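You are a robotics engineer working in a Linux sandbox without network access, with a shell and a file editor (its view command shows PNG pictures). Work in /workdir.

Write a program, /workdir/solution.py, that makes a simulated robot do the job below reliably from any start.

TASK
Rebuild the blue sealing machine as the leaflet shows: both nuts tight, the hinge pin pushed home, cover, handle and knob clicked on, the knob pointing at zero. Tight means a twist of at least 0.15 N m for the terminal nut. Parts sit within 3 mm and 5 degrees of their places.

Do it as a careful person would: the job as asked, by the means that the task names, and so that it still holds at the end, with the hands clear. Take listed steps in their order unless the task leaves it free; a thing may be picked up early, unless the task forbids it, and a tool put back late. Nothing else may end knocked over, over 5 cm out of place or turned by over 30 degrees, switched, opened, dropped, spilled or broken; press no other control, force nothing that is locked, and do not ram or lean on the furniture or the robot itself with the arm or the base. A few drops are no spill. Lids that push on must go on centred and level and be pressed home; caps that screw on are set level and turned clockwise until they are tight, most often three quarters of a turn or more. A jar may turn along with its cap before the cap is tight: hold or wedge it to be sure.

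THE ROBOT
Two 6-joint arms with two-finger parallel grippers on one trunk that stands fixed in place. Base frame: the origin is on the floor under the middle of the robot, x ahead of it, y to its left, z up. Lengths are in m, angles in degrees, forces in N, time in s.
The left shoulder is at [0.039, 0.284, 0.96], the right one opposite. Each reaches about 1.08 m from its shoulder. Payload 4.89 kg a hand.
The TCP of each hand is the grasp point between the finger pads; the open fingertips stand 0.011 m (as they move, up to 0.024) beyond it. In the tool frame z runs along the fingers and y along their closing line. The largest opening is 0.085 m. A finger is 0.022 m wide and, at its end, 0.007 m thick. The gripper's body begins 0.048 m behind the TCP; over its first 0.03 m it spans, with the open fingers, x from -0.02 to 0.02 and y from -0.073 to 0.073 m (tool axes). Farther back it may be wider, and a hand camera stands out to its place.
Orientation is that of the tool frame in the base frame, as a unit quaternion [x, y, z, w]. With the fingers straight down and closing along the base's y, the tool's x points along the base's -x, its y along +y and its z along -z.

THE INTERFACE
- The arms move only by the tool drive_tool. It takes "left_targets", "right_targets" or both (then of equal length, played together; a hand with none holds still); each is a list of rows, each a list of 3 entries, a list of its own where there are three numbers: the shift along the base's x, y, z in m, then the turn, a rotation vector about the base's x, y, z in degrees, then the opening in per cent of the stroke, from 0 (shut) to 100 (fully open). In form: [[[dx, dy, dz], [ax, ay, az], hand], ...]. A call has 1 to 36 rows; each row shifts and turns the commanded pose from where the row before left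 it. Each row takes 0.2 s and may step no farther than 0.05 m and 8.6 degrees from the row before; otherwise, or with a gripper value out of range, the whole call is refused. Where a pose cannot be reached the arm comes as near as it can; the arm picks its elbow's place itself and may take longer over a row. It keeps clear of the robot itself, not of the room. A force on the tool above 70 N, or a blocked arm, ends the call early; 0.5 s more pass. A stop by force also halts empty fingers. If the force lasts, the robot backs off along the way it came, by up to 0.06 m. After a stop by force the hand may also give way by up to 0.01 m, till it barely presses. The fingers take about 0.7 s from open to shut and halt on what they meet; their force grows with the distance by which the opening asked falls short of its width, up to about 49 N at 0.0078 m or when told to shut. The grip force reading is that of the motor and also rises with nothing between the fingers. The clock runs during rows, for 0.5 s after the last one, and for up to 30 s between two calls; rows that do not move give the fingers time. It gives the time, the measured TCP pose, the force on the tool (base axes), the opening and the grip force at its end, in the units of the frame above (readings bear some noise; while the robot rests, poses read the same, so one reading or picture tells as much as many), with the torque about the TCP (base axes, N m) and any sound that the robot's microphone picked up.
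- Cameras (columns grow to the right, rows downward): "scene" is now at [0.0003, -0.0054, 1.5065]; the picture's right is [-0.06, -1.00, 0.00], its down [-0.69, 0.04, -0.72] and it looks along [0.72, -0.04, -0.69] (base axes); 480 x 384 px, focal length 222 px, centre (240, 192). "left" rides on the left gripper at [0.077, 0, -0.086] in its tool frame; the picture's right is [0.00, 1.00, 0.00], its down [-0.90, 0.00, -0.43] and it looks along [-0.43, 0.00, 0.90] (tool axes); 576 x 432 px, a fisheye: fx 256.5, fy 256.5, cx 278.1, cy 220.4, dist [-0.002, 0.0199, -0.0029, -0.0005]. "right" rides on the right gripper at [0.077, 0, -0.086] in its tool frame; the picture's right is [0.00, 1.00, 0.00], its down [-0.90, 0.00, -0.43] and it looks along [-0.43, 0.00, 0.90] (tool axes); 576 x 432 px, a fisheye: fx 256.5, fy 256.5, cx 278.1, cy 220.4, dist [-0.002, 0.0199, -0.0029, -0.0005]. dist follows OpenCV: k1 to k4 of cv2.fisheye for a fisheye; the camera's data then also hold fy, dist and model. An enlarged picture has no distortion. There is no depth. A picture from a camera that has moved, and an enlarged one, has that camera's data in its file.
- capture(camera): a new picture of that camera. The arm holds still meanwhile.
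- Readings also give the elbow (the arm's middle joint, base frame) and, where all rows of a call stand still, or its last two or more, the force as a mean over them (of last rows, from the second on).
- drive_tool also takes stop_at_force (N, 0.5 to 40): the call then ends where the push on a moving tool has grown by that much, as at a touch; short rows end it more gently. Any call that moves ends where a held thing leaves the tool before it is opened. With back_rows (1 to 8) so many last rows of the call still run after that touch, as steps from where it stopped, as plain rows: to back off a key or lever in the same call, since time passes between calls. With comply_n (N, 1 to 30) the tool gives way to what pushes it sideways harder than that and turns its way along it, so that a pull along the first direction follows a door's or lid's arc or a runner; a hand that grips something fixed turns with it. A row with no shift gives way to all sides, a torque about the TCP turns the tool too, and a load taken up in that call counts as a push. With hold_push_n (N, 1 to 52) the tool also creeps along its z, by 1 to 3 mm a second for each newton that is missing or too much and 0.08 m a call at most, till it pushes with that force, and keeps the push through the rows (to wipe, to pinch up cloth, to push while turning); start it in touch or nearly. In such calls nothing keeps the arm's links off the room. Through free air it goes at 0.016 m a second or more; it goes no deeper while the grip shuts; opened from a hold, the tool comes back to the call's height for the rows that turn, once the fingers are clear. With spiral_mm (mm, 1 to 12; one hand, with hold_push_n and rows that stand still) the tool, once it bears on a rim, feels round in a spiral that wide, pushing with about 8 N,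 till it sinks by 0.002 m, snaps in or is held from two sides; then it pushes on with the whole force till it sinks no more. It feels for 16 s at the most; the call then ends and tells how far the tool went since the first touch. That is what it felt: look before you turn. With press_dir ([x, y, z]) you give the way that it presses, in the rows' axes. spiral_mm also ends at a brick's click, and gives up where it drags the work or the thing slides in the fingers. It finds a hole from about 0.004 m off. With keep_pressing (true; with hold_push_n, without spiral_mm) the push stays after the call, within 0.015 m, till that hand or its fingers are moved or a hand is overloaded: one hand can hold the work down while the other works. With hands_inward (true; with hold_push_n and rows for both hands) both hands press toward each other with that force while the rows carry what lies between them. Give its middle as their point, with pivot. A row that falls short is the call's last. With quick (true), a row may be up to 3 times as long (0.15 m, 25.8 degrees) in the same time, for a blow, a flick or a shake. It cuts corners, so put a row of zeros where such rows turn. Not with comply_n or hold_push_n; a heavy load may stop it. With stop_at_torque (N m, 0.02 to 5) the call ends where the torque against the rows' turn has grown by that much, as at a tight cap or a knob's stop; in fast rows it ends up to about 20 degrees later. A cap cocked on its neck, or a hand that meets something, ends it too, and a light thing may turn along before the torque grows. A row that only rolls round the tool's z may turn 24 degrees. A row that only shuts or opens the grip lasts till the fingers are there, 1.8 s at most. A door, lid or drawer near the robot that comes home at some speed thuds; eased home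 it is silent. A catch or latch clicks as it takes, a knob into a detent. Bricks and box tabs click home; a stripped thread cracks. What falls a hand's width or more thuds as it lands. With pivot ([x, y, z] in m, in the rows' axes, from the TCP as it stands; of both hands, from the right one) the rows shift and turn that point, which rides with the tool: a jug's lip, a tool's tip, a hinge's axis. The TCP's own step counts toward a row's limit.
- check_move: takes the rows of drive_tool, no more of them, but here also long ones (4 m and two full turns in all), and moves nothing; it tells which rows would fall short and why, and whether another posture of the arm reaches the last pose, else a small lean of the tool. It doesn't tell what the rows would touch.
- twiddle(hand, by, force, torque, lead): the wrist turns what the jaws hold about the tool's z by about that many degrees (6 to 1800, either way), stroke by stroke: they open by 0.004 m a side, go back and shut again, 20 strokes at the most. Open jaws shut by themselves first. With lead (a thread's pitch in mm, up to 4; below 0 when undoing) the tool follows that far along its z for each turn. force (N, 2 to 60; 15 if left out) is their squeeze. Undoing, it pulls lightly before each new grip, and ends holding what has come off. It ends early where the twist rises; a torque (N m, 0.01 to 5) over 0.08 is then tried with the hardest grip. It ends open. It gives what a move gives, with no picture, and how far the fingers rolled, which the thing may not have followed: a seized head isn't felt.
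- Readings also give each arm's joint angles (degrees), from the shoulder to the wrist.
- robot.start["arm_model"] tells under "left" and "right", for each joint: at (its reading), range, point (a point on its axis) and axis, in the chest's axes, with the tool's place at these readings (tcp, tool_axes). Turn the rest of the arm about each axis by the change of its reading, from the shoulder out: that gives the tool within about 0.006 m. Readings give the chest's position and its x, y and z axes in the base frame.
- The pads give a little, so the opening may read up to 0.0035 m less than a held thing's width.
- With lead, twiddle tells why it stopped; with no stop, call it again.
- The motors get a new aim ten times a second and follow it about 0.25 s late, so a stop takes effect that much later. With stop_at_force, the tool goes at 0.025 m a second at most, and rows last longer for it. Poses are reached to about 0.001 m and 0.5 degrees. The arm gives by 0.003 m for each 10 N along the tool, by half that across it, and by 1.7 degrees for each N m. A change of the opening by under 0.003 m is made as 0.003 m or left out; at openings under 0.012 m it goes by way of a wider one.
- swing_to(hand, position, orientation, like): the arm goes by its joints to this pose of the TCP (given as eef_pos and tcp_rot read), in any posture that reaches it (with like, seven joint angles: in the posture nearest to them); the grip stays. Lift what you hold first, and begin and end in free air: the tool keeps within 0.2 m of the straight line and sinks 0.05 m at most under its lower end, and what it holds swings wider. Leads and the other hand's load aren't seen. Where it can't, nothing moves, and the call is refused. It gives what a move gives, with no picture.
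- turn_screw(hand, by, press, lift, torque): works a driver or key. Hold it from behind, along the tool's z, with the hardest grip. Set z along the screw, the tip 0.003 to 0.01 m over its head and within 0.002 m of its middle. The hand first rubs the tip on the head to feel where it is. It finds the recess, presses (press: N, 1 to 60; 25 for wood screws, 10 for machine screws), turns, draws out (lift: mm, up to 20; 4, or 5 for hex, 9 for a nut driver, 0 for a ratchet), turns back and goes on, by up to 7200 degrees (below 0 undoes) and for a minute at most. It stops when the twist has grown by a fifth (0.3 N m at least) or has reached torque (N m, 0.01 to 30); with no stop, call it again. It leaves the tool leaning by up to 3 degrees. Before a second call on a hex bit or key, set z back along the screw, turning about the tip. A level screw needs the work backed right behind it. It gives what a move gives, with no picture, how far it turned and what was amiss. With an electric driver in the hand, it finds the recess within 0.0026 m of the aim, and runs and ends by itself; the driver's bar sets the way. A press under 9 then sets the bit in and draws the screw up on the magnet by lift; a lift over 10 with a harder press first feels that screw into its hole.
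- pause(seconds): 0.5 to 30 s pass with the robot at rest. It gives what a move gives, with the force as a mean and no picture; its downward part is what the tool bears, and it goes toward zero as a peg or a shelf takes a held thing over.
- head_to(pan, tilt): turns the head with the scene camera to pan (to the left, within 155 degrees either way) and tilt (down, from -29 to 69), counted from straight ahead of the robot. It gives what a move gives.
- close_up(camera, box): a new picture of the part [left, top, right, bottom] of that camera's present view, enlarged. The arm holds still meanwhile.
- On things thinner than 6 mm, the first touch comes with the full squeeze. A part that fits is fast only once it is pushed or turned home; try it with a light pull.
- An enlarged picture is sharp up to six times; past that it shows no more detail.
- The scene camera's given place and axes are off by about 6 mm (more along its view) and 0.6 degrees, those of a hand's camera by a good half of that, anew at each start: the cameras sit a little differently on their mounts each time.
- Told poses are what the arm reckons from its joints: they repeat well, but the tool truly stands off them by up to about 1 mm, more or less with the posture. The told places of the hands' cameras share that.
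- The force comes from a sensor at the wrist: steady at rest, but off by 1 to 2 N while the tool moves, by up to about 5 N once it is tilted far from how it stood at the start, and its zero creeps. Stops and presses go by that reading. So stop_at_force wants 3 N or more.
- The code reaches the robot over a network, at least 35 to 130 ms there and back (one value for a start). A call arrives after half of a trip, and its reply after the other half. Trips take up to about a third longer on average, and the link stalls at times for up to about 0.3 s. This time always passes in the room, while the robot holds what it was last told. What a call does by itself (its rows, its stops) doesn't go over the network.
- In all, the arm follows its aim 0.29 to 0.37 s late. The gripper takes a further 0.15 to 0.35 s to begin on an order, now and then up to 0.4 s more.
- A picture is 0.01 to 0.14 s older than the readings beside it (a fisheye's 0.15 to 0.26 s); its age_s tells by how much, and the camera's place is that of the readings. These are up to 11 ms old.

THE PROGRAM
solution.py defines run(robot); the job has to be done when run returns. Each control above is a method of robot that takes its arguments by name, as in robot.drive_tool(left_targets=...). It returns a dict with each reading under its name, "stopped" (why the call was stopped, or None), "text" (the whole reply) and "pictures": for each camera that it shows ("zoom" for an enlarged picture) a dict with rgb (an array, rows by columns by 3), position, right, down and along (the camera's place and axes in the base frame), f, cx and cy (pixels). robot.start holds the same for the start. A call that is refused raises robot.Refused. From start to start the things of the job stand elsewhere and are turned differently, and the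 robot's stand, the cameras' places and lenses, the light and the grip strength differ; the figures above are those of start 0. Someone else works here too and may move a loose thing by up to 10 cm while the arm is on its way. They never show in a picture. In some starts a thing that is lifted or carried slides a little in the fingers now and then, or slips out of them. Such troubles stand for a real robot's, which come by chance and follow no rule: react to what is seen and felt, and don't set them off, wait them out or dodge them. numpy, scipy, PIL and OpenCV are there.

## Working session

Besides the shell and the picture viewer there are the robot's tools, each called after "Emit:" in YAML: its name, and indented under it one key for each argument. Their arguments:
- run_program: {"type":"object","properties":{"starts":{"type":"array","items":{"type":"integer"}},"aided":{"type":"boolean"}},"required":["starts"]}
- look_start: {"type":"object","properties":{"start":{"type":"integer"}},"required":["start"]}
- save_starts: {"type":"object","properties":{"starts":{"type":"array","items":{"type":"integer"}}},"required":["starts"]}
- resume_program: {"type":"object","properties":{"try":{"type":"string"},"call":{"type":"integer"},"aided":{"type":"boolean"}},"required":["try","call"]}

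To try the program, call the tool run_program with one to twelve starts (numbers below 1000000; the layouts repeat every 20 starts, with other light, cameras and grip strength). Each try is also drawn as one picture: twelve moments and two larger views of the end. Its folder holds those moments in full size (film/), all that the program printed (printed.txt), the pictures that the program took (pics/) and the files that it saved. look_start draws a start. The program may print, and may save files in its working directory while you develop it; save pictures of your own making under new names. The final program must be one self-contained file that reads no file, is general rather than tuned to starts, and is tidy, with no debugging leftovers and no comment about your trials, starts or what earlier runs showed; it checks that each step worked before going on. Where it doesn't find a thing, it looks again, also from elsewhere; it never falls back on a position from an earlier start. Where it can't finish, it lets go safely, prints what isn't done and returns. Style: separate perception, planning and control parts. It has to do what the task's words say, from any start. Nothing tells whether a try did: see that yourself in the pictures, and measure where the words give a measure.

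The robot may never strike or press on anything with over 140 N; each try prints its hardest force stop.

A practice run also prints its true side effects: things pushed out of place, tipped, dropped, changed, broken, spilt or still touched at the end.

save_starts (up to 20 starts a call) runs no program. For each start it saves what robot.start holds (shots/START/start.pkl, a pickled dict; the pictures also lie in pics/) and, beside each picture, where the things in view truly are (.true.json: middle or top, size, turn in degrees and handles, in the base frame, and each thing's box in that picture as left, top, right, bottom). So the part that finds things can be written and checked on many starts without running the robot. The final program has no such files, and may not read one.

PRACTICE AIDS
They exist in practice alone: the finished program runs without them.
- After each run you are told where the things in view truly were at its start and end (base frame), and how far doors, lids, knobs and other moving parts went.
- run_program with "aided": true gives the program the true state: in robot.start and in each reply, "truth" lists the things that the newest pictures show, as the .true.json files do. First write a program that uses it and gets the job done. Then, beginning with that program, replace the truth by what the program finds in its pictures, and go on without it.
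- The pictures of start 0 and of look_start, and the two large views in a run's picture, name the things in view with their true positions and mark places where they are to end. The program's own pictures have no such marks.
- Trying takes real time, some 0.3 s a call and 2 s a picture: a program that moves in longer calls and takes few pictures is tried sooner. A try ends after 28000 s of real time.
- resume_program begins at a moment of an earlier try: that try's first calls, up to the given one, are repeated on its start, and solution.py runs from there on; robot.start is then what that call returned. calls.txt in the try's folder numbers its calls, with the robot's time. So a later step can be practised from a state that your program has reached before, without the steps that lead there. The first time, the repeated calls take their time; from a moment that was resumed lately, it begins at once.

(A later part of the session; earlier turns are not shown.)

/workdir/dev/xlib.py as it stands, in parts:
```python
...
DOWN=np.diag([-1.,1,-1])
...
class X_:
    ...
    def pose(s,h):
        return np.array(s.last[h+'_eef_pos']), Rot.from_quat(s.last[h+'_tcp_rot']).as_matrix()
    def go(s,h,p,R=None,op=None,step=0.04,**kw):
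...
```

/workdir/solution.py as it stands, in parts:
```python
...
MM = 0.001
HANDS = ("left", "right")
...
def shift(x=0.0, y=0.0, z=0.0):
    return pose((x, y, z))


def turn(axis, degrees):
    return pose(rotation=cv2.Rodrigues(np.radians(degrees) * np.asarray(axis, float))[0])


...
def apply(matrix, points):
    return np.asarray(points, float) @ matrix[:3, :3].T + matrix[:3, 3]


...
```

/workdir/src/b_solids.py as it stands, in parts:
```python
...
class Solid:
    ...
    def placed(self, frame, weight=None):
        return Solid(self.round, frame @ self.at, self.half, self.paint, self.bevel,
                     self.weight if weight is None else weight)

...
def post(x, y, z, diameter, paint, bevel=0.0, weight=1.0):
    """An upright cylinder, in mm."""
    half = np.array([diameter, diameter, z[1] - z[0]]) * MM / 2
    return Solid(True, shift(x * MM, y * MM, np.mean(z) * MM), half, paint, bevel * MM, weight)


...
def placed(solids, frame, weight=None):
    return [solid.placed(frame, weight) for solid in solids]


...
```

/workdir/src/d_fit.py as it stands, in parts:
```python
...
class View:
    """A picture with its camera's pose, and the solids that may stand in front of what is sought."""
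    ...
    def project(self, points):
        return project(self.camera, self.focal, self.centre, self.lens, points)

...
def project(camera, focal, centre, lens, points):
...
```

View /tmp/m.png

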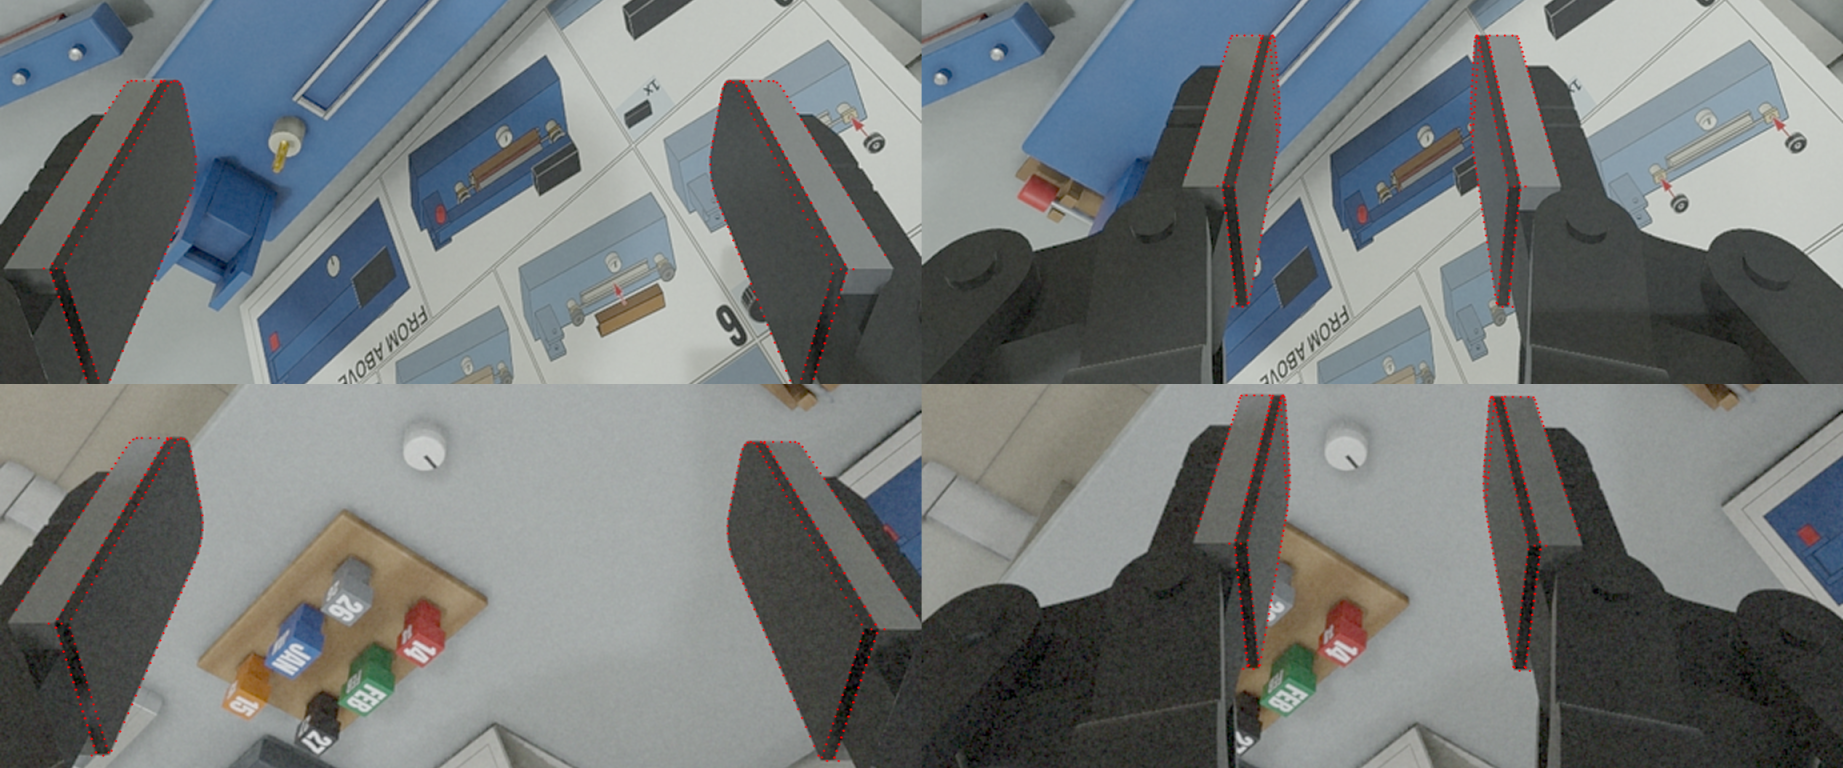

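```bash
cd /workdir
cat > src/c_models.py <<'E'
# ======================================================================
# Models of the machine, its parts, their rests and the gripper (in mm)
# The body's x runs toward the hinge, its y from the dial to the back.
# ======================================================================

DECK, LINE, MIDDLE = 49.3, 16.1, -27.0
STUDS = (-110.0, 56.0)
SHAFT = (-30.0, -30.9)
HINGE = (110.0, 92.3)
CHEEK = 19.6
SIDES = (-1, 1)


def span(centre, near, far, side):
    return centre + side * near, centre + side * far


BODY = [
    box((-134.4, 134.4), (-54.5, 54.5), (3.2, DECK), "blue", 3.0, 0.3),
    *(box(span(MIDDLE, -63.6, 63.6, 1), span(LINE, 8.4, 10.6, s), (DECK, DECK + 3.9), "steel") for s in SIDES),
    *(box(span(MIDDLE, 61.4, 63.6, s), span(LINE, -8.4, 8.4, 1), (DECK, DECK + 3.9), "steel") for s in SIDES),
    *(post(x, LINE, (DECK, DECK + 12.1), 16.1, "white") for x in STUDS),
    *(post(x, LINE, (DECK, DECK + 29.3), 4.8, "brass", 1.2) for x in STUDS),
    post(*SHAFT, (DECK - 2, DECK + 8.7), 5.9, "steel"),
    *(box((97.0, 128.7), span(LINE, 13.55, CHEEK, s), (DECK - 2, 103.0), "blue", 0.5) for s in SIDES),
    box((97.0, 127.7), span(LINE, -13.55, 13.55, 1), (DECK - 2, 82.6), "blue", 0.5),
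    box((123.3, 127.7), span(LINE, -13.55, 13.55, 1), (80.0, 92.8), "blue", 0.5),
    *(rod(HINGE[0], span(LINE, CHEEK - 0.05, CHEEK + 0.05, s), HINGE[1], 7.2, "hole", 0, 0.5) for s in SIDES),
]

KNOB = [
    post(0, 0, (0, 16.1), 24.0, "white", 1.5),
    box((-1.2, 1.2), (-11.2, -1.3), (16.1, 16.3), "black"),
]

BAR = [box((-60, 60), (-7, 7), (0, 11.6), "cream", 0.5)]

STRIP = [
    box((-74, 74), (-2.5, 2.5), (0.3, 1.1), "steel"),
    *(box(span(0, 74, 92, s), (-7.9, 7.9), (0.2, 3.8), "brass", 0.3) for s in SIDES),
    *(post(83 * s, 0, (3.8, 3.85), 6.3, "hole") for s in SIDES),
]

NUT = [
    post(0, 0, (4.1, 12.4), 23.2, "black", 0.5),
    post(0, 0, (0, 4.1), 14.0, "black", 0.3, 0.0),
    post(0, 0, (12.4, 12.45), 5.8, "hole", 0, 0.5),
]

COVER = [
    box((-58, 58), (-13.4, 13.4), (14.0, 15.8), "tan", 0.3),
    *(box((-58, 58), span(0, 11.3, 13.4, s), (0, 14.0), "tan", 0.3) for s in SIDES),
]

PEGS = (-104.5, -68.5)
ARM = [
    box((-121.3, 100.9), (-12.8, 12.8), (18.1, 35.6), "blue", 1.5),
    box((100.9, 120.3), (-12.9, 12.9), (18.1, 35.6), "blue", 0.3),
    box((-81.3, 35.6), (-10.9, 10.9), (6.1, 18.1), "steel", 0.3),
    box((-81.3, 35.6), (-10.8, 10.8), (0, 6.1), "red", 0.3),
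    *(post(x, 0, (33, 40.8), 6.9, "steel") for x in PEGS),
    *(rod(110.25, span(0, 12.85, 12.95, s), 27.0, 6.6, "hole") for s in SIDES),
]

PIN = [
    rod(0, (-32.0, -13.7), 0, 16.0, "red", 1.5),
    rod(0, (-16.0, 27.0), 0, 6.0, "steel"),
    rod(0, (27.0, 32.0), 0, 2.5, "steel", 1.0, 0.0),
]

HANDLE = [
    box((-33.8, 33.8), (-17.8, 17.8), (6.6, 14.8), "black", 2.5),
    box((-33.8, 33.8), (-17.8, 17.8), (0, 6.6), "black", 0.5),
]

STRIP_REST = [
    box((-75, 75), (-20, 20), (0, 4), "tan", 0.3),
    *(box(span(0, 45, 55, s), (-20, 20), (4, 16), "tan", 0.3) for s in SIDES),
]

PIN_REST = [
    box((-20, 20), (-37.5, 37.5), (0, 5), "tan", 0.3),
    *(box(span(0, 3, 11, s), span(y, -4, 4, 1), (5, 27), "tan", 0.3) for s in SIDES for y in (-6, 22)),
]

# The leaflet's frame lies under the middle of its lower edge; its y points back.
LEAFLET = [box((-210, 210), (0, 3), (0, 297), "white").placed(turn(X, -27))]

FULL_GAP = 0.0853
CAMERA_IN_TOOL = pose((0.077, 0, -0.086), turn(Y, -25.5)[:3, :3] @ turn(Z, 90)[:3, :3])
FINGERS_DOWN = turn(Y, 180)


def fingertip(gap):
    """How far the fingertips stand beyond the TCP; their links swing on an arc."""
    return np.sqrt(0.0575 ** 2 - (0.037 - (FULL_GAP - gap) / 2) ** 2) - 0.0327


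def finger_pads(gap):
    """The two pads with their round corners, in the tool's frame."""
    inner, tip, solids = gap / 2 / MM, fingertip(gap) / MM, []
    for s in SIDES:
        for near, far, paint in ((0, 1.5, "black"), (1.5, 6.6, "grey")):
            y = sorted(span(0, inner + near, inner + far, s))
            solids += [box((-11, 11), y, (tip - 37.2, tip - 5.3), paint),
                       box((-5.7, 5.7), y, (tip - 6.3, tip), paint),
                       *(rod(5.7 * t, y, tip - 5.3, 10.6, paint) for t in SIDES)]
    return solids


def finger_links(gap):
    """Rough bounds of what carries the pads, in the tool's frame."""
    inner, tip = gap / 2 / MM, fingertip(gap) / MM
    solids = [box((-28, 28), (-40, 40), (-120, -50), "black", 0, 0)]
    for s in SIDES:
        solids += [box((-8.5, 8.5), span(0, inner + 6.6, inner + 15, s), (tip - 45, tip - 9), "black", 0, 0),
                   box((-13, 13), span(0, inner + 1.6, inner + 38, s), (tip - 60, tip - 38), "black", 0, 0),
                   box((-20, 20), span(0, min(inner, 25) + 1, inner + 38, s), (-80, tip - 55), "black", 0, 0)]
    return solids


def gripper_blinds(gap):
    """What the gripper hides from a camera, with a little to spare."""
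    inner, tip = gap / 2 / MM, fingertip(gap) / MM
    pads = [box((-11.6, 11.6), span(0, inner + 0.2, inner + 7.6, s), (tip - 38, tip + 0.3), "black") for s in SIDES]
    return pads + finger_links(gap)


@dataclass
class Grip:
    """One way to take a part: the width between the pads, and where and how they may lie on it (mm)."""
    width: float
    floor: float
    yaws: tuple = (0, 180)
    spots: tuple = (0,)
    lean: float = 30
    cost: float = 0.0


@dataclass
class Part:
    """A part: its shape, its seats on the body, the turns that leave it alike, and its grips."""
    name: str
    solids: list
    seats: list
    alike: list
    grips: list
    entry: float
    raised: float = 0.0
    way_in: np.ndarray = field(default_factory=lambda: -Z)


def seat(x, y, z):
    return shift(x * MM, y * MM, z * MM)


ALL_ROUND = tuple(range(0, 360, 15))
ONE_WAY = [np.eye(4)]
EITHER_END = [np.eye(4), turn(Z, 180)]
ARM_SEAT = seat(HINGE[0] - 110.25, LINE, HINGE[1] - 27.0)

PARTS = {part.name: part for part in (
    Part("knob", KNOB, [seat(*SHAFT, DECK + 1)], ONE_WAY, [Grip(24, 2.5, ALL_ROUND)], 9 * MM),
    Part("bar", BAR, [seat(MIDDLE, LINE, DECK)], EITHER_END, [Grip(14, 4.5, spots=(0, -20, 20))], 4 * MM),
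    Part("strip", STRIP, [seat(MIDDLE, LINE, DECK + 12)], EITHER_END,
         [Grip(5, -3.5, spots=(0, -15, 15, -28, 28), lean=20)], 17.5 * MM, 16 * MM),
    Part("nut", NUT, [seat(x, LINE, DECK + 16) for x in STUDS], [turn(Z, a) for a in ALL_ROUND],
         [Grip(23, 2.0, ALL_ROUND)], 13.5 * MM),
    Part("cover", COVER, [seat(MIDDLE, LINE, DECK)], EITHER_END, [Grip(26.8, 3.5, spots=(0, -15, 15))], 13.5 * MM),
    Part("arm", ARM, [ARM_SEAT], ONE_WAY, [Grip(25.6, 17.0, spots=(15, 0, 30, 45, -15))], 20 * MM),
    Part("pin", PIN, [seat(HINGE[0], LINE - CHEEK + 13.7, HINGE[1])], [turn(Y, a) for a in range(-60, 61, 10)],
         [Grip(16, -7.5, (90, 270))], 46 * MM, 25.4 * MM, Y),
    Part("handle", HANDLE, [ARM_SEAT @ seat(np.mean(PEGS), 0, 35.6)], EITHER_END,
         [Grip(35.6, 2.5, spots=(0, -10, 10)), Grip(67.6, 2.5, (90, 270), cost=2.0)], 6.5 * MM),
)}


E
cat > dev/e6.py <<'E'
def run(robot):
    x=X_(robot); log=dict(cal=[],scene=[])
    for h,s in (('left',1),('right',-1)):
        x.go(h,[0.36,0.40*s,1.10],DOWN)
    for op in (100,65):
        x.last=robot.drive_tool(left_targets=[[[0,0,0],[0,0,0],op]]*4,right_targets=[[[0,0,0],[0,0,0],op]]*4)
        x.last=r=robot.pause(seconds=0.6)
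        for h in HANDS:
            w=125 if op==100 else 95
            o=robot.close_up(camera=h,box=[278-w,230,278+w,350])
            log['cal'].append(dict(hand=h,pic=o['pictures']['zoom'],pos=r[h+'_eef_pos'],quat=r[h+'_tcp_rot'],gap=r[h+'_finger_gap']))
    o=robot.capture(camera='scene'); log['full']=o['pictures']['scene']; v=View(o['pictures']['scene'])
    T={t['name']:t for t in robot.start['truth']}
    b=T['sealing machine body']; B=shift(b['centre'][0],b['centre'][1],0.73)@turn(Z,b['yaw'])
    if B[:3,1]@B[:3,3]<0: B=B@turn(Z,180)
    for k in (0,-1,1):
        P=apply(B,[[k*0.3+a,c,0] for a in (-.19,.19) for c in (-.27,.24)]); px=v.project(P)
        lo,hi=np.maximum(px.min(0),0),np.minimum(px.max(0),v.size)
        o=robot.close_up(camera='scene',box=[int(lo[0]),int(lo[1]),int(hi[0]),int(hi[1])]); log['scene'].append(o['pictures']['zoom']); 
        for t in o['truth']: T[t['name']+('%.3f'%t['centre'][0] if 'nut' in t['name'] else '')]=t
    log['T']=T
    pickle.dump(log,open('log.pkl','wb'))
E
cat dev/xlib.py src/*.py dev/e6.py > solution.py
```

```text
(no output)
```

Emit:
run_program:
  starts: [0,1,2,3,4,5,6,7,8,9]
  aided: true

```text
start 0: the program ran to its end; ended at 11 s after 14 calls; force stops 0; side effects: none; picture: runs/008_start0/film.png
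truly, at the start (base frame, m): sealing machine body middle [0.792, -0.039, 0.781], turned -85.0 degrees; insulating bar middle [0.679, 0.139, 0.736], turned -93.0 degrees; heating strip middle [0.66, -0.048, 0.748], turned -93.0 degrees; pressing arm middle [0.7, -0.304, 0.751], turned -88.0 degrees; hinge pin middle [0.777, -0.258, 0.755], turned -110.0 degrees; terminal nut middle [0.802, 0.303, 0.736], turned -9.0 degrees; terminal nut middle [0.795, 0.145, 0.736], turned 72.0 degrees; strip cover middle [0.715, 0.279, 0.738], turned -115.0 degrees; arm handle middle [0.886, 0.225, 0.737], turned 77.0 degrees; timer knob middle [0.914, -0.321, 0.738], turned -123.0 degrees; strip rest middle [0.66, -0.048, 0.738], turned -93.0 degrees; pin rest middle [0.777, -0.259, 0.743], turned -110.0 degrees
truly, at the end (base frame, m): sealing machine body middle [0.792, -0.039, 0.781], turned -85.0 degrees; insulating bar middle [0.679, 0.139, 0.736], turned -93.0 degrees; heating strip middle [0.66, -0.048, 0.748], turned -93.0 degrees; pressing arm middle [0.7, -0.304, 0.751], turned -88.0 degrees; hinge pin middle [0.777, -0.258, 0.755], turned -110.0 degrees; terminal nut middle [0.802, 0.303, 0.736], turned -9.0 degrees; terminal nut middle [0.795, 0.145, 0.736], turned 72.0 degrees; strip cover middle [0.715, 0.279, 0.738], turned -115.0 degrees; arm handle middle [0.886, 0.225, 0.737], turned 77.0 degrees; timer knob middle [0.914, -0.321, 0.738], turned -123.0 degrees

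start 1: the program ran to its end; ended at 10 s after 14 calls; force stops 0; side effects: none; picture: runs/008_start1/film.png
truly, at the start (base frame, m): sealing machine body middle [0.793, -0.069, 0.781], turned -94.0 degrees; insulating bar middle [0.614, 0.182, 0.736], turned -96.0 degrees; heating strip middle [0.676, 0.0, 0.748], turned -94.0 degrees; pressing arm middle [0.681, -0.349, 0.751], turned 115.0 degrees; hinge pin middle [0.819, -0.278, 0.755], turned -93.0 degrees; terminal nut middle [0.786, 0.238, 0.736], turned -85.0 degrees; terminal nut middle [0.832, 0.133, 0.736], turned 68.0 degrees; strip cover middle [0.675, 0.167, 0.738], turned -70.0 degrees; arm handle middle [0.983, 0.229, 0.737], turned 174.0 degrees; timer knob middle [0.824, -0.339, 0.738], turned 103.0 degrees; strip rest middle [0.676, 0.0, 0.738], turned -94.0 degrees
truly, at the end (base frame, m): sealing machine body middle [0.793, -0.069, 0.781], turned -94.0 degrees; insulating bar middle [0.614, 0.182, 0.736], turned -96.0 degrees; heating strip middle [0.676, 0.0, 0.748], turned -94.0 degrees; pressing arm middle [0.681, -0.349, 0.751], turned 115.0 degrees; hinge pin middle [0.819, -0.278, 0.755], turned -93.0 degrees; terminal nut middle [0.786, 0.238, 0.736], turned -85.0 degrees; terminal nut middle [0.832, 0.133, 0.736], turned 68.0 degrees; strip cover middle [0.675, 0.167, 0.738], turned -70.0 degrees; arm handle middle [0.983, 0.229, 0.737], turned 174.0 degrees; timer knob middle [0.824, -0.339, 0.738], turned 103.0 degrees

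start 2: the program ran to its end; ended at 12 s after 14 calls; force stops 0; side effects: none; picture: runs/008_start2/film.png
truly, at the start (base frame, m): sealing machine body middle [0.795, -0.117, 0.781], turned -91.0 degrees; insulating bar middle [0.655, 0.092, 0.736], turned -116.0 degrees; heating strip middle [0.688, -0.095, 0.748], turned -97.0 degrees; pressing arm middle [0.655, -0.339, 0.751], turned -101.0 degrees; hinge pin middle [0.8, -0.345, 0.755], turned -110.0 degrees; terminal nut middle [0.898, 0.16, 0.736], turned 100.0 degrees; terminal nut middle [0.837, 0.083, 0.736], turned -177.0 degrees; strip cover middle [0.748, 0.147, 0.738], turned 98.0 degrees; arm handle middle [0.969, 0.226, 0.737], turned -146.0 degrees; timer knob middle [0.79, -0.442, 0.738], turned -148.0 degrees; strip rest middle [0.688, -0.095, 0.738], turned -97.0 degrees; pin rest middle [0.799, -0.346, 0.743], turned -110.0 degrees; year block middle [0.706, -0.553, 0.753], turned -90.0 degrees; day block middle [0.761, -0.553, 0.753], turned -90.0 degrees; leaflet middle [0.967, -0.104, 0.863], turned -90.0 degrees
truly, at the end (base frame, m): sealing machine body middle [0.795, -0.117, 0.781], turned -91.0 degrees; insulating bar middle [0.655, 0.092, 0.736], turned -116.0 degrees; heating strip middle [0.688, -0.095, 0.748], turned -97.0 degrees; pressing arm middle [0.655, -0.339, 0.751], turned -101.0 degrees; hinge pin middle [0.8, -0.345, 0.755], turned -110.0 degrees; terminal nut middle [0.898, 0.16, 0.736], turned 100.0 degrees; terminal nut middle [0.837, 0.083, 0.736], turned -177.0 degrees; strip cover middle [0.748, 0.147, 0.738], turned 98.0 degrees; arm handle middle [0.969, 0.226, 0.737], turned -146.0 degrees; timer knob middle [0.79,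 -0.442, 0.738], turned -148.0 degrees

start 3: the program ran to its end; ended at 11 s after 14 calls; force stops 0; side effects: none; picture: runs/008_start3/film.png
truly, at the start (base frame, m): sealing machine body middle [0.795, -0.077, 0.781], turned -88.0 degrees; insulating bar middle [0.643, 0.21, 0.736], turned -113.0 degrees; heating strip middle [0.673, -0.081, 0.748], turned -101.0 degrees; pressing arm middle [0.689, -0.314, 0.751], turned -90.0 degrees; hinge pin middle [0.786, -0.264, 0.755], turned -78.0 degrees; terminal nut middle [0.79, 0.264, 0.736], turned -177.0 degrees; terminal nut middle [0.657, 0.104, 0.736], turned -166.0 degrees; strip cover middle [0.748, 0.255, 0.738], turned -86.0 degrees; arm handle middle [0.859, 0.259, 0.737], turned -52.0 degrees; timer knob middle [0.795, -0.363, 0.738], turned 150.0 degrees; pin rest middle [0.786, -0.265, 0.743], turned -78.0 degrees; year block middle [0.733, -0.501, 0.753], turned -88.0 degrees; day block middle [0.788, -0.499, 0.753], turned -88.0 degrees; strip rest middle [0.673, -0.081, 0.738], turned -101.0 degrees; month block middle [0.735, -0.556, 0.753], turned -88.0 degrees; month block middle [0.79, -0.554, 0.753], turned -88.0 degrees
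truly, at the end (base frame, m): sealing machine body middle [0.795, -0.077, 0.781], turned -88.0 degrees; insulating bar middle [0.643, 0.21, 0.736], turned -113.0 degrees; heating strip middle [0.673, -0.081, 0.748], turned -101.0 degrees; pressing arm middle [0.689, -0.314, 0.751], turned -90.0 degrees; hinge pin middle [0.786, -0.264, 0.755], turned -78.0 degrees; terminal nut middle [0.79, 0.264, 0.736], turned -177.0 degrees; terminal nut middle [0.657, 0.104, 0.736], turned -166.0 degrees; strip cover middle [0.748, 0.255, 0.738], turned -86.0 degrees; arm handle middle [0.859, 0.259, 0.737], turned -52.0 degrees; timer knob middle [0.795, -0.363, 0.738], turned 150.0 degrees

start 4: the program ran to its end; ended at 12 s after 14 calls; force stops 0; side effects: none; picture: runs/008_start4/film.png
truly, at the start (base frame, m): sealing machine body middle [0.771, -0.118, 0.781], turned -93.0 degrees; insulating bar middle [0.636, 0.211, 0.736], turned 87.0 degrees; heating strip middle [0.646, 0.033, 0.748], turned -97.0 degrees; pressing arm middle [0.645, -0.296, 0.751], turned -88.0 degrees; hinge pin middle [0.754, -0.322, 0.755], turned -89.0 degrees; terminal nut middle [0.868, 0.179, 0.736], turned -97.0 degrees; terminal nut middle [0.786, 0.122, 0.736], turned -111.0 degrees; strip cover middle [0.726, 0.207, 0.738], turned -114.0 degrees; arm handle middle [0.955, 0.151, 0.737], turned -104.0 degrees; timer knob middle [0.796, -0.413, 0.738], turned 5.0 degrees; strip rest middle [0.646, 0.033, 0.738], turned -97.0 degrees; year block middle [0.646, -0.537, 0.753], turned -95.0 degrees; pin rest middle [0.754, -0.323, 0.743], turned -89.0 degrees; day block middle [0.701, -0.542, 0.753], turned -95.0 degrees; month block middle [0.641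, -0.592, 0.753], turned -95.0 degrees
truly, at the end (base frame, m): sealing machine body middle [0.771, -0.118, 0.781], turned -93.0 degrees; insulating bar middle [0.636, 0.211, 0.736], turned 87.0 degrees; heating strip middle [0.646, 0.033, 0.748], turned -97.0 degrees; pressing arm middle [0.645, -0.296, 0.751], turned -88.0 degrees; hinge pin middle [0.754, -0.322, 0.755], turned -89.0 degrees; terminal nut middle [0.868, 0.179, 0.736], turned -97.0 degrees; terminal nut middle [0.786, 0.122, 0.736], turned -111.0 degrees; strip cover middle [0.726, 0.207, 0.738], turned -114.0 degrees; arm handle middle [0.955, 0.151, 0.737], turned -104.0 degrees; timer knob middle [0.796, -0.413, 0.738], turned 5.0 degrees

start 5: the program ran to its end; ended at 12 s after 14 calls; force stops 0; side effects: none; picture: runs/008_start5/film.png
truly, at the start (base frame, m): sealing machine body middle [0.812, -0.003, 0.781], turned 84.0 degrees; insulating bar middle [0.645, -0.02, 0.736], turned -106.0 degrees; heating strip middle [0.712, 0.001, 0.748], turned -97.0 degrees; pressing arm middle [0.686, -0.235, 0.751], turned -90.0 degrees; hinge pin middle [0.792, -0.251, 0.755], turned -125.0 degrees; terminal nut middle [0.869, 0.3, 0.736], turned 38.0 degrees; terminal nut middle [0.927, 0.178, 0.736], turned 85.0 degrees; strip cover middle [0.806, 0.246, 0.738], turned -86.0 degrees; arm handle middle [0.947, 0.246, 0.737], turned -106.0 degrees; timer knob middle [0.824, -0.389, 0.738], turned 168.0 degrees; year block middle [0.702, -0.48, 0.753], turned -96.0 degrees; pin rest middle [0.791, -0.251, 0.743], turned -125.0 degrees; day block middle [0.756, -0.486, 0.753], turned -96.0 degrees; month block middle [0.696, -0.534, 0.753], turned -96.0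 degrees; month block middle [0.75, -0.54, 0.753], turned -96.0 degrees; type board middle [0.723, -0.537, 0.734], turned -96.0 degrees
truly, at the end (base frame, m): sealing machine body middle [0.812, -0.003, 0.781], turned 84.0 degrees; insulating bar middle [0.645, -0.02, 0.736], turned -106.0 degrees; heating strip middle [0.712, 0.001, 0.748], turned -97.0 degrees; pressing arm middle [0.686, -0.235, 0.751], turned -90.0 degrees; hinge pin middle [0.792, -0.251, 0.755], turned -125.0 degrees; terminal nut middle [0.869, 0.3, 0.736], turned 38.0 degrees; terminal nut middle [0.927, 0.178, 0.736], turned 85.0 degrees; strip cover middle [0.806, 0.246, 0.738], turned -86.0 degrees; arm handle middle [0.947, 0.246, 0.737], turned -106.0 degrees; timer knob middle [0.824, -0.389, 0.738], turned 168.0 degrees

start 6: the program ran to its end; ended at 11 s after 14 calls; force stops 0; side effects: none; picture: runs/008_start6/film.png
truly, at the start (base frame, m): sealing machine body middle [0.675, -0.067, 0.781], turned -44.0 degrees; insulating bar middle [0.337, 0.018, 0.736], turned -42.0 degrees; heating strip middle [0.551, -0.109, 0.748], turned -39.0 degrees; pressing arm middle [0.706, -0.288, 0.751], turned 144.0 degrees; hinge pin middle [0.799, -0.232, 0.755], turned -61.0 degrees; terminal nut middle [0.502, 0.186, 0.736], turned 25.0 degrees; terminal nut middle [0.493, 0.082, 0.736], turned 180.0 degrees; strip cover middle [0.412, 0.044, 0.738], turned -71.0 degrees; arm handle middle [0.56, 0.242, 0.737], turned 90.0 degrees; timer knob middle [0.911, -0.163, 0.738], turned -136.0 degrees; strip rest middle [0.551, -0.109, 0.738], turned -39.0 degrees; pin rest middle [0.799, -0.233, 0.743], turned -61.0 degrees; leaflet middle [0.791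, 0.097, 0.863], turned -40.0 degrees
truly, at the end (base frame, m): sealing machine body middle [0.675, -0.067, 0.781], turned -44.0 degrees; insulating bar middle [0.337, 0.018, 0.736], turned -42.0 degrees; heating strip middle [0.551, -0.109, 0.748], turned -39.0 degrees; pressing arm middle [0.706, -0.288, 0.751], turned 144.0 degrees; hinge pin middle [0.799, -0.232, 0.755], turned -61.0 degrees; terminal nut middle [0.502, 0.186, 0.736], turned 25.0 degrees; terminal nut middle [0.493, 0.082, 0.736], turned 180.0 degrees; strip cover middle [0.412, 0.044, 0.738], turned -71.0 degrees; arm handle middle [0.56, 0.242, 0.737], turned 90.0 degrees; timer knob middle [0.911, -0.163, 0.738], turned -136.0 degrees

start 7: the program ran to its end; ended at 10 s after 14 calls; force stops 0; side effects: none; picture: runs/008_start7/film.png
truly, at the start (base frame, m): sealing machine body middle [0.774, 0.154, 0.781], turned -85.0 degrees; insulating bar middle [0.699, 0.381, 0.736], turned -64.0 degrees; heating strip middle [0.648, 0.194, 0.748], turned -98.0 degrees; pressing arm middle [0.697, -0.121, 0.751], turned -76.0 degrees; hinge pin middle [0.786, -0.022, 0.755], turned -84.0 degrees; terminal nut middle [0.776, 0.395, 0.736], turned -101.0 degrees; terminal nut middle [0.794, 0.353, 0.736], turned 117.0 degrees; strip cover middle [0.713, 0.482, 0.738], turned 3.0 degrees; arm handle middle [0.866, 0.442, 0.737], turned 129.0 degrees; timer knob middle [1.011, -0.106, 0.738], turned -176.0 degrees; strip rest middle [0.648, 0.194, 0.738], turned -98.0 degrees; pin rest middle [0.786, -0.023, 0.743], turned -84.0 degrees; year block middle [0.766, -0.303, 0.753], turned -83.0 degrees; day block middle [0.821, -0.296, 0.753], turned -83.0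 degrees; month block middle [0.773, -0.358, 0.753], turned -83.0 degrees
truly, at the end (base frame, m): sealing machine body middle [0.774, 0.154, 0.781], turned -85.0 degrees; insulating bar middle [0.699, 0.381, 0.736], turned -64.0 degrees; heating strip middle [0.648, 0.194, 0.748], turned -98.0 degrees; pressing arm middle [0.697, -0.121, 0.751], turned -76.0 degrees; hinge pin middle [0.786, -0.022, 0.755], turned -84.0 degrees; terminal nut middle [0.776, 0.395, 0.736], turned -101.0 degrees; terminal nut middle [0.794, 0.353, 0.736], turned 117.0 degrees; strip cover middle [0.713, 0.482, 0.738], turned 3.0 degrees; arm handle middle [0.866, 0.442, 0.737], turned 129.0 degrees; timer knob middle [1.011, -0.106, 0.738], turned -176.0 degrees

start 8: the program ran to its end; ended at 11 s after 14 calls; force stops 0; side effects: none; picture: runs/008_start8/film.png
truly, at the start (base frame, m): sealing machine body middle [0.744, -0.02, 0.781], turned -38.0 degrees; insulating bar middle [0.523, -0.044, 0.736], turned -39.0 degrees; heating strip middle [0.671, -0.121, 0.748], turned -42.0 degrees; pressing arm middle [0.882, -0.275, 0.751], turned -44.0 degrees; hinge pin middle [0.895, -0.169, 0.755], turned -12.0 degrees; terminal nut middle [0.597, 0.164, 0.736], turned -50.0 degrees; terminal nut middle [0.571, 0.073, 0.736], turned -43.0 degrees; strip cover middle [0.53, 0.015, 0.738], turned -48.0 degrees; arm handle middle [0.608, 0.259, 0.737], turned 64.0 degrees; timer knob middle [0.957, -0.244, 0.738], turned -2.0 degrees; strip rest middle [0.671, -0.121, 0.738], turned -42.0 degrees; pin rest middle [0.896, -0.169, 0.743], turned -12.0 degrees; leaflet middle [0.881, 0.105, 0.863], turned -40.0 degrees
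truly, at the end (base frame, m): sealing machine body middle [0.744, -0.02, 0.781], turned -38.0 degrees; insulating bar middle [0.523, -0.044, 0.736], turned -39.0 degrees; heating strip middle [0.671, -0.121, 0.748], turned -42.0 degrees; pressing arm middle [0.882, -0.275, 0.751], turned -44.0 degrees; hinge pin middle [0.895, -0.169, 0.755], turned -12.0 degrees; terminal nut middle [0.597, 0.164, 0.736], turned -50.0 degrees; terminal nut middle [0.571, 0.073, 0.736], turned -43.0 degrees; strip cover middle [0.53, 0.015, 0.738], turned -48.0 degrees; arm handle middle [0.608, 0.259, 0.737], turned 64.0 degrees; timer knob middle [0.957, -0.244, 0.738], turned -2.0 degrees

start 9: the program ran to its end; ended at 12 s after 14 calls; force stops 0; side effects: none; picture: runs/008_start9/film.png
truly, at the start (base frame, m): sealing machine body middle [0.799, -0.035, 0.781], turned -44.0 degrees; insulating bar middle [0.491, 0.088, 0.736], turned -28.0 degrees; heating strip middle [0.689, -0.069, 0.748], turned -49.0 degrees; pressing arm middle [0.835, -0.251, 0.751], turned -46.0 degrees; hinge pin middle [0.944, -0.151, 0.755], turned -52.0 degrees; terminal nut middle [0.711, 0.161, 0.736], turned -40.0 degrees; terminal nut middle [0.67, 0.191, 0.736], turned 158.0 degrees; strip cover middle [0.551, 0.167, 0.738], turned -47.0 degrees; arm handle middle [0.73, 0.278, 0.737], turned 175.0 degrees; timer knob middle [1.002, -0.216, 0.738], turned 173.0 degrees; leaflet middle [0.948, 0.103, 0.863], turned -49.0 degrees; strip rest middle [0.689, -0.069, 0.738], turned -49.0 degrees
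truly, at the end (base frame, m): sealing machine body middle [0.799, -0.035, 0.781], turned -44.0 degrees; insulating bar middle [0.491, 0.088, 0.736], turned -28.0 degrees; heating strip middle [0.689, -0.069, 0.748], turned -49.0 degrees; pressing arm middle [0.835, -0.251, 0.751], turned -46.0 degrees; hinge pin middle [0.944, -0.151, 0.755], turned -52.0 degrees; terminal nut middle [0.711, 0.161, 0.736], turned -40.0 degrees; terminal nut middle [0.67, 0.191, 0.736], turned 158.0 degrees; strip cover middle [0.551, 0.167, 0.738], turned -47.0 degrees; arm handle middle [0.73, 0.278, 0.737], turned 175.0 degrees; timer knob middle [1.002, -0.216, 0.738], turned 173.0 degrees
```

```bash
cd /workdir; ls -la . src dev runs | head -100
```

```text
.:
total 64
drwxr-xr-x  8 agent agent  4096 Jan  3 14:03 .
drwxr-xr-x 22 root  root   4096 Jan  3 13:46 ..
drwxr-xr-x  2 agent agent  4096 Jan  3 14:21 dev
drwxr-xr-x  2 agent agent  4096 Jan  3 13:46 pics
drwxr-xr-x 18 agent agent  4096 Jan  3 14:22 runs
drwxr-xr-x 22 agent agent  4096 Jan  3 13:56 shots
-rw-r--r--  1 agent agent 26822 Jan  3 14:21 solution.py
drwxr-xr-x  2 agent agent  4096 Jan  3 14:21 src
drwxr-xr-x  3 agent agent  4096 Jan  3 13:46 start0

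dev:
total 84
drwxr-xr-x 2 agent agent 4096 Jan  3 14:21 .
drwxr-xr-x 8 agent agent 4096 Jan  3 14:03 ..
-rw-r--r-- 1 agent agent 4389 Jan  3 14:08 common.py
-rw-r--r-- 1 agent agent  484 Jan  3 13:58 e1.py
-rw-r--r-- 1 agent agent 1405 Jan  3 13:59 e2.py
-rw-r--r-- 1 agent agent 1433 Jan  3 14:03 e3.py
-rw-r--r-- 1 agent agent 2041 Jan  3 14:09 e4.py
-rw-r--r-- 1 agent agent 1888 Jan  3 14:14 e5.py
-rw-r--r-- 1 agent agent 1341 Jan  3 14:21 e6.py
-rw-r--r-- 1 agent agent 1980 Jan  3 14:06 kin.py
-rw-r--r-- 1 agent agent  715 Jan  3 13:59 mont.py
-rw-r--r-- 1 agent agent 1072 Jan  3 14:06 t0.py
-rw-r--r-- 1 agent agent 1114 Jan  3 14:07 t1.py
-rw-r--r-- 1 agent agent 1822 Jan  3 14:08 t2.py
-rw-r--r-- 1 agent agent 2748 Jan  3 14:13 t3.py
-rw-r--r-- 1 agent agent  532 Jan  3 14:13 t4.py
-rw-r--r-- 1 agent agent 3308 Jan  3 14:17 t5.py
-rw-r--r-- 1 agent agent 1627 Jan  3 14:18 t6.py
-rw-r--r-- 1 agent agent 1442 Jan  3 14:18 t7.py
-rw-r--r-- 1 agent agent 1980 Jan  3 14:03 xlib.py

runs:
total 72
drwxr-xr-x 18 agent agent 4096 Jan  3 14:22 .
drwxr-xr-x  8 agent agent 4096 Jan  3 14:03 ..
drwxr-xr-x  4 agent agent 4096 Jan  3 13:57 002_start0
drwxr-xr-x  4 agent agent 4096 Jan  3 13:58 003_start0
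drwxr-xr-x  4 agent agent 4096 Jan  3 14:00 004_start0
drwxr-xr-x  4 agent agent 4096 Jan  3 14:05 005_start14
drwxr-xr-x  4 agent agent 4096 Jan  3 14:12 006_start14
drwxr-xr-x  4 agent agent 4096 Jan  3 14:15 007_start14
drwxr-xr-x  4 agent agent 4096 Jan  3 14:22 008_start0
drwxr-xr-x  4 agent agent 4096 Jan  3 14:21 008_start1
drwxr-xr-x  4 agent agent 4096 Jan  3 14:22 008_start2
drwxr-xr-x  4 agent agent 4096 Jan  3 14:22 008_start3
drwxr-xr-x  4 agent agent 4096 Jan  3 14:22 008_start4
drwxr-xr-x  4 agent agent 4096 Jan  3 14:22 008_start5
drwxr-xr-x  4 agent agent 4096 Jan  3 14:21 008_start6
drwxr-xr-x  4 agent agent 4096 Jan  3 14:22 008_start7
drwxr-xr-x  4 agent agent 4096 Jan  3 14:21 008_start8
drwxr-xr-x  4 agent agent 4096 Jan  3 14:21 008_start9

src:
total 36
drwxr-xr-x 2 agent agent 4096 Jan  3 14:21 .
drwxr-xr-x 8 agent agent 4096 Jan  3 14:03 ..
-rw-r--r-- 1 agent agent 1852 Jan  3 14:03 a_geometry.py
-rw-r--r-- 1 agent agent 7322 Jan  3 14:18 b_solids.py
-rw-r--r-- 1 agent agent 7004 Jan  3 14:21 c_models.py
-rw-r--r-- 1 agent agent 7323 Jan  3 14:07 d_fit.py
```

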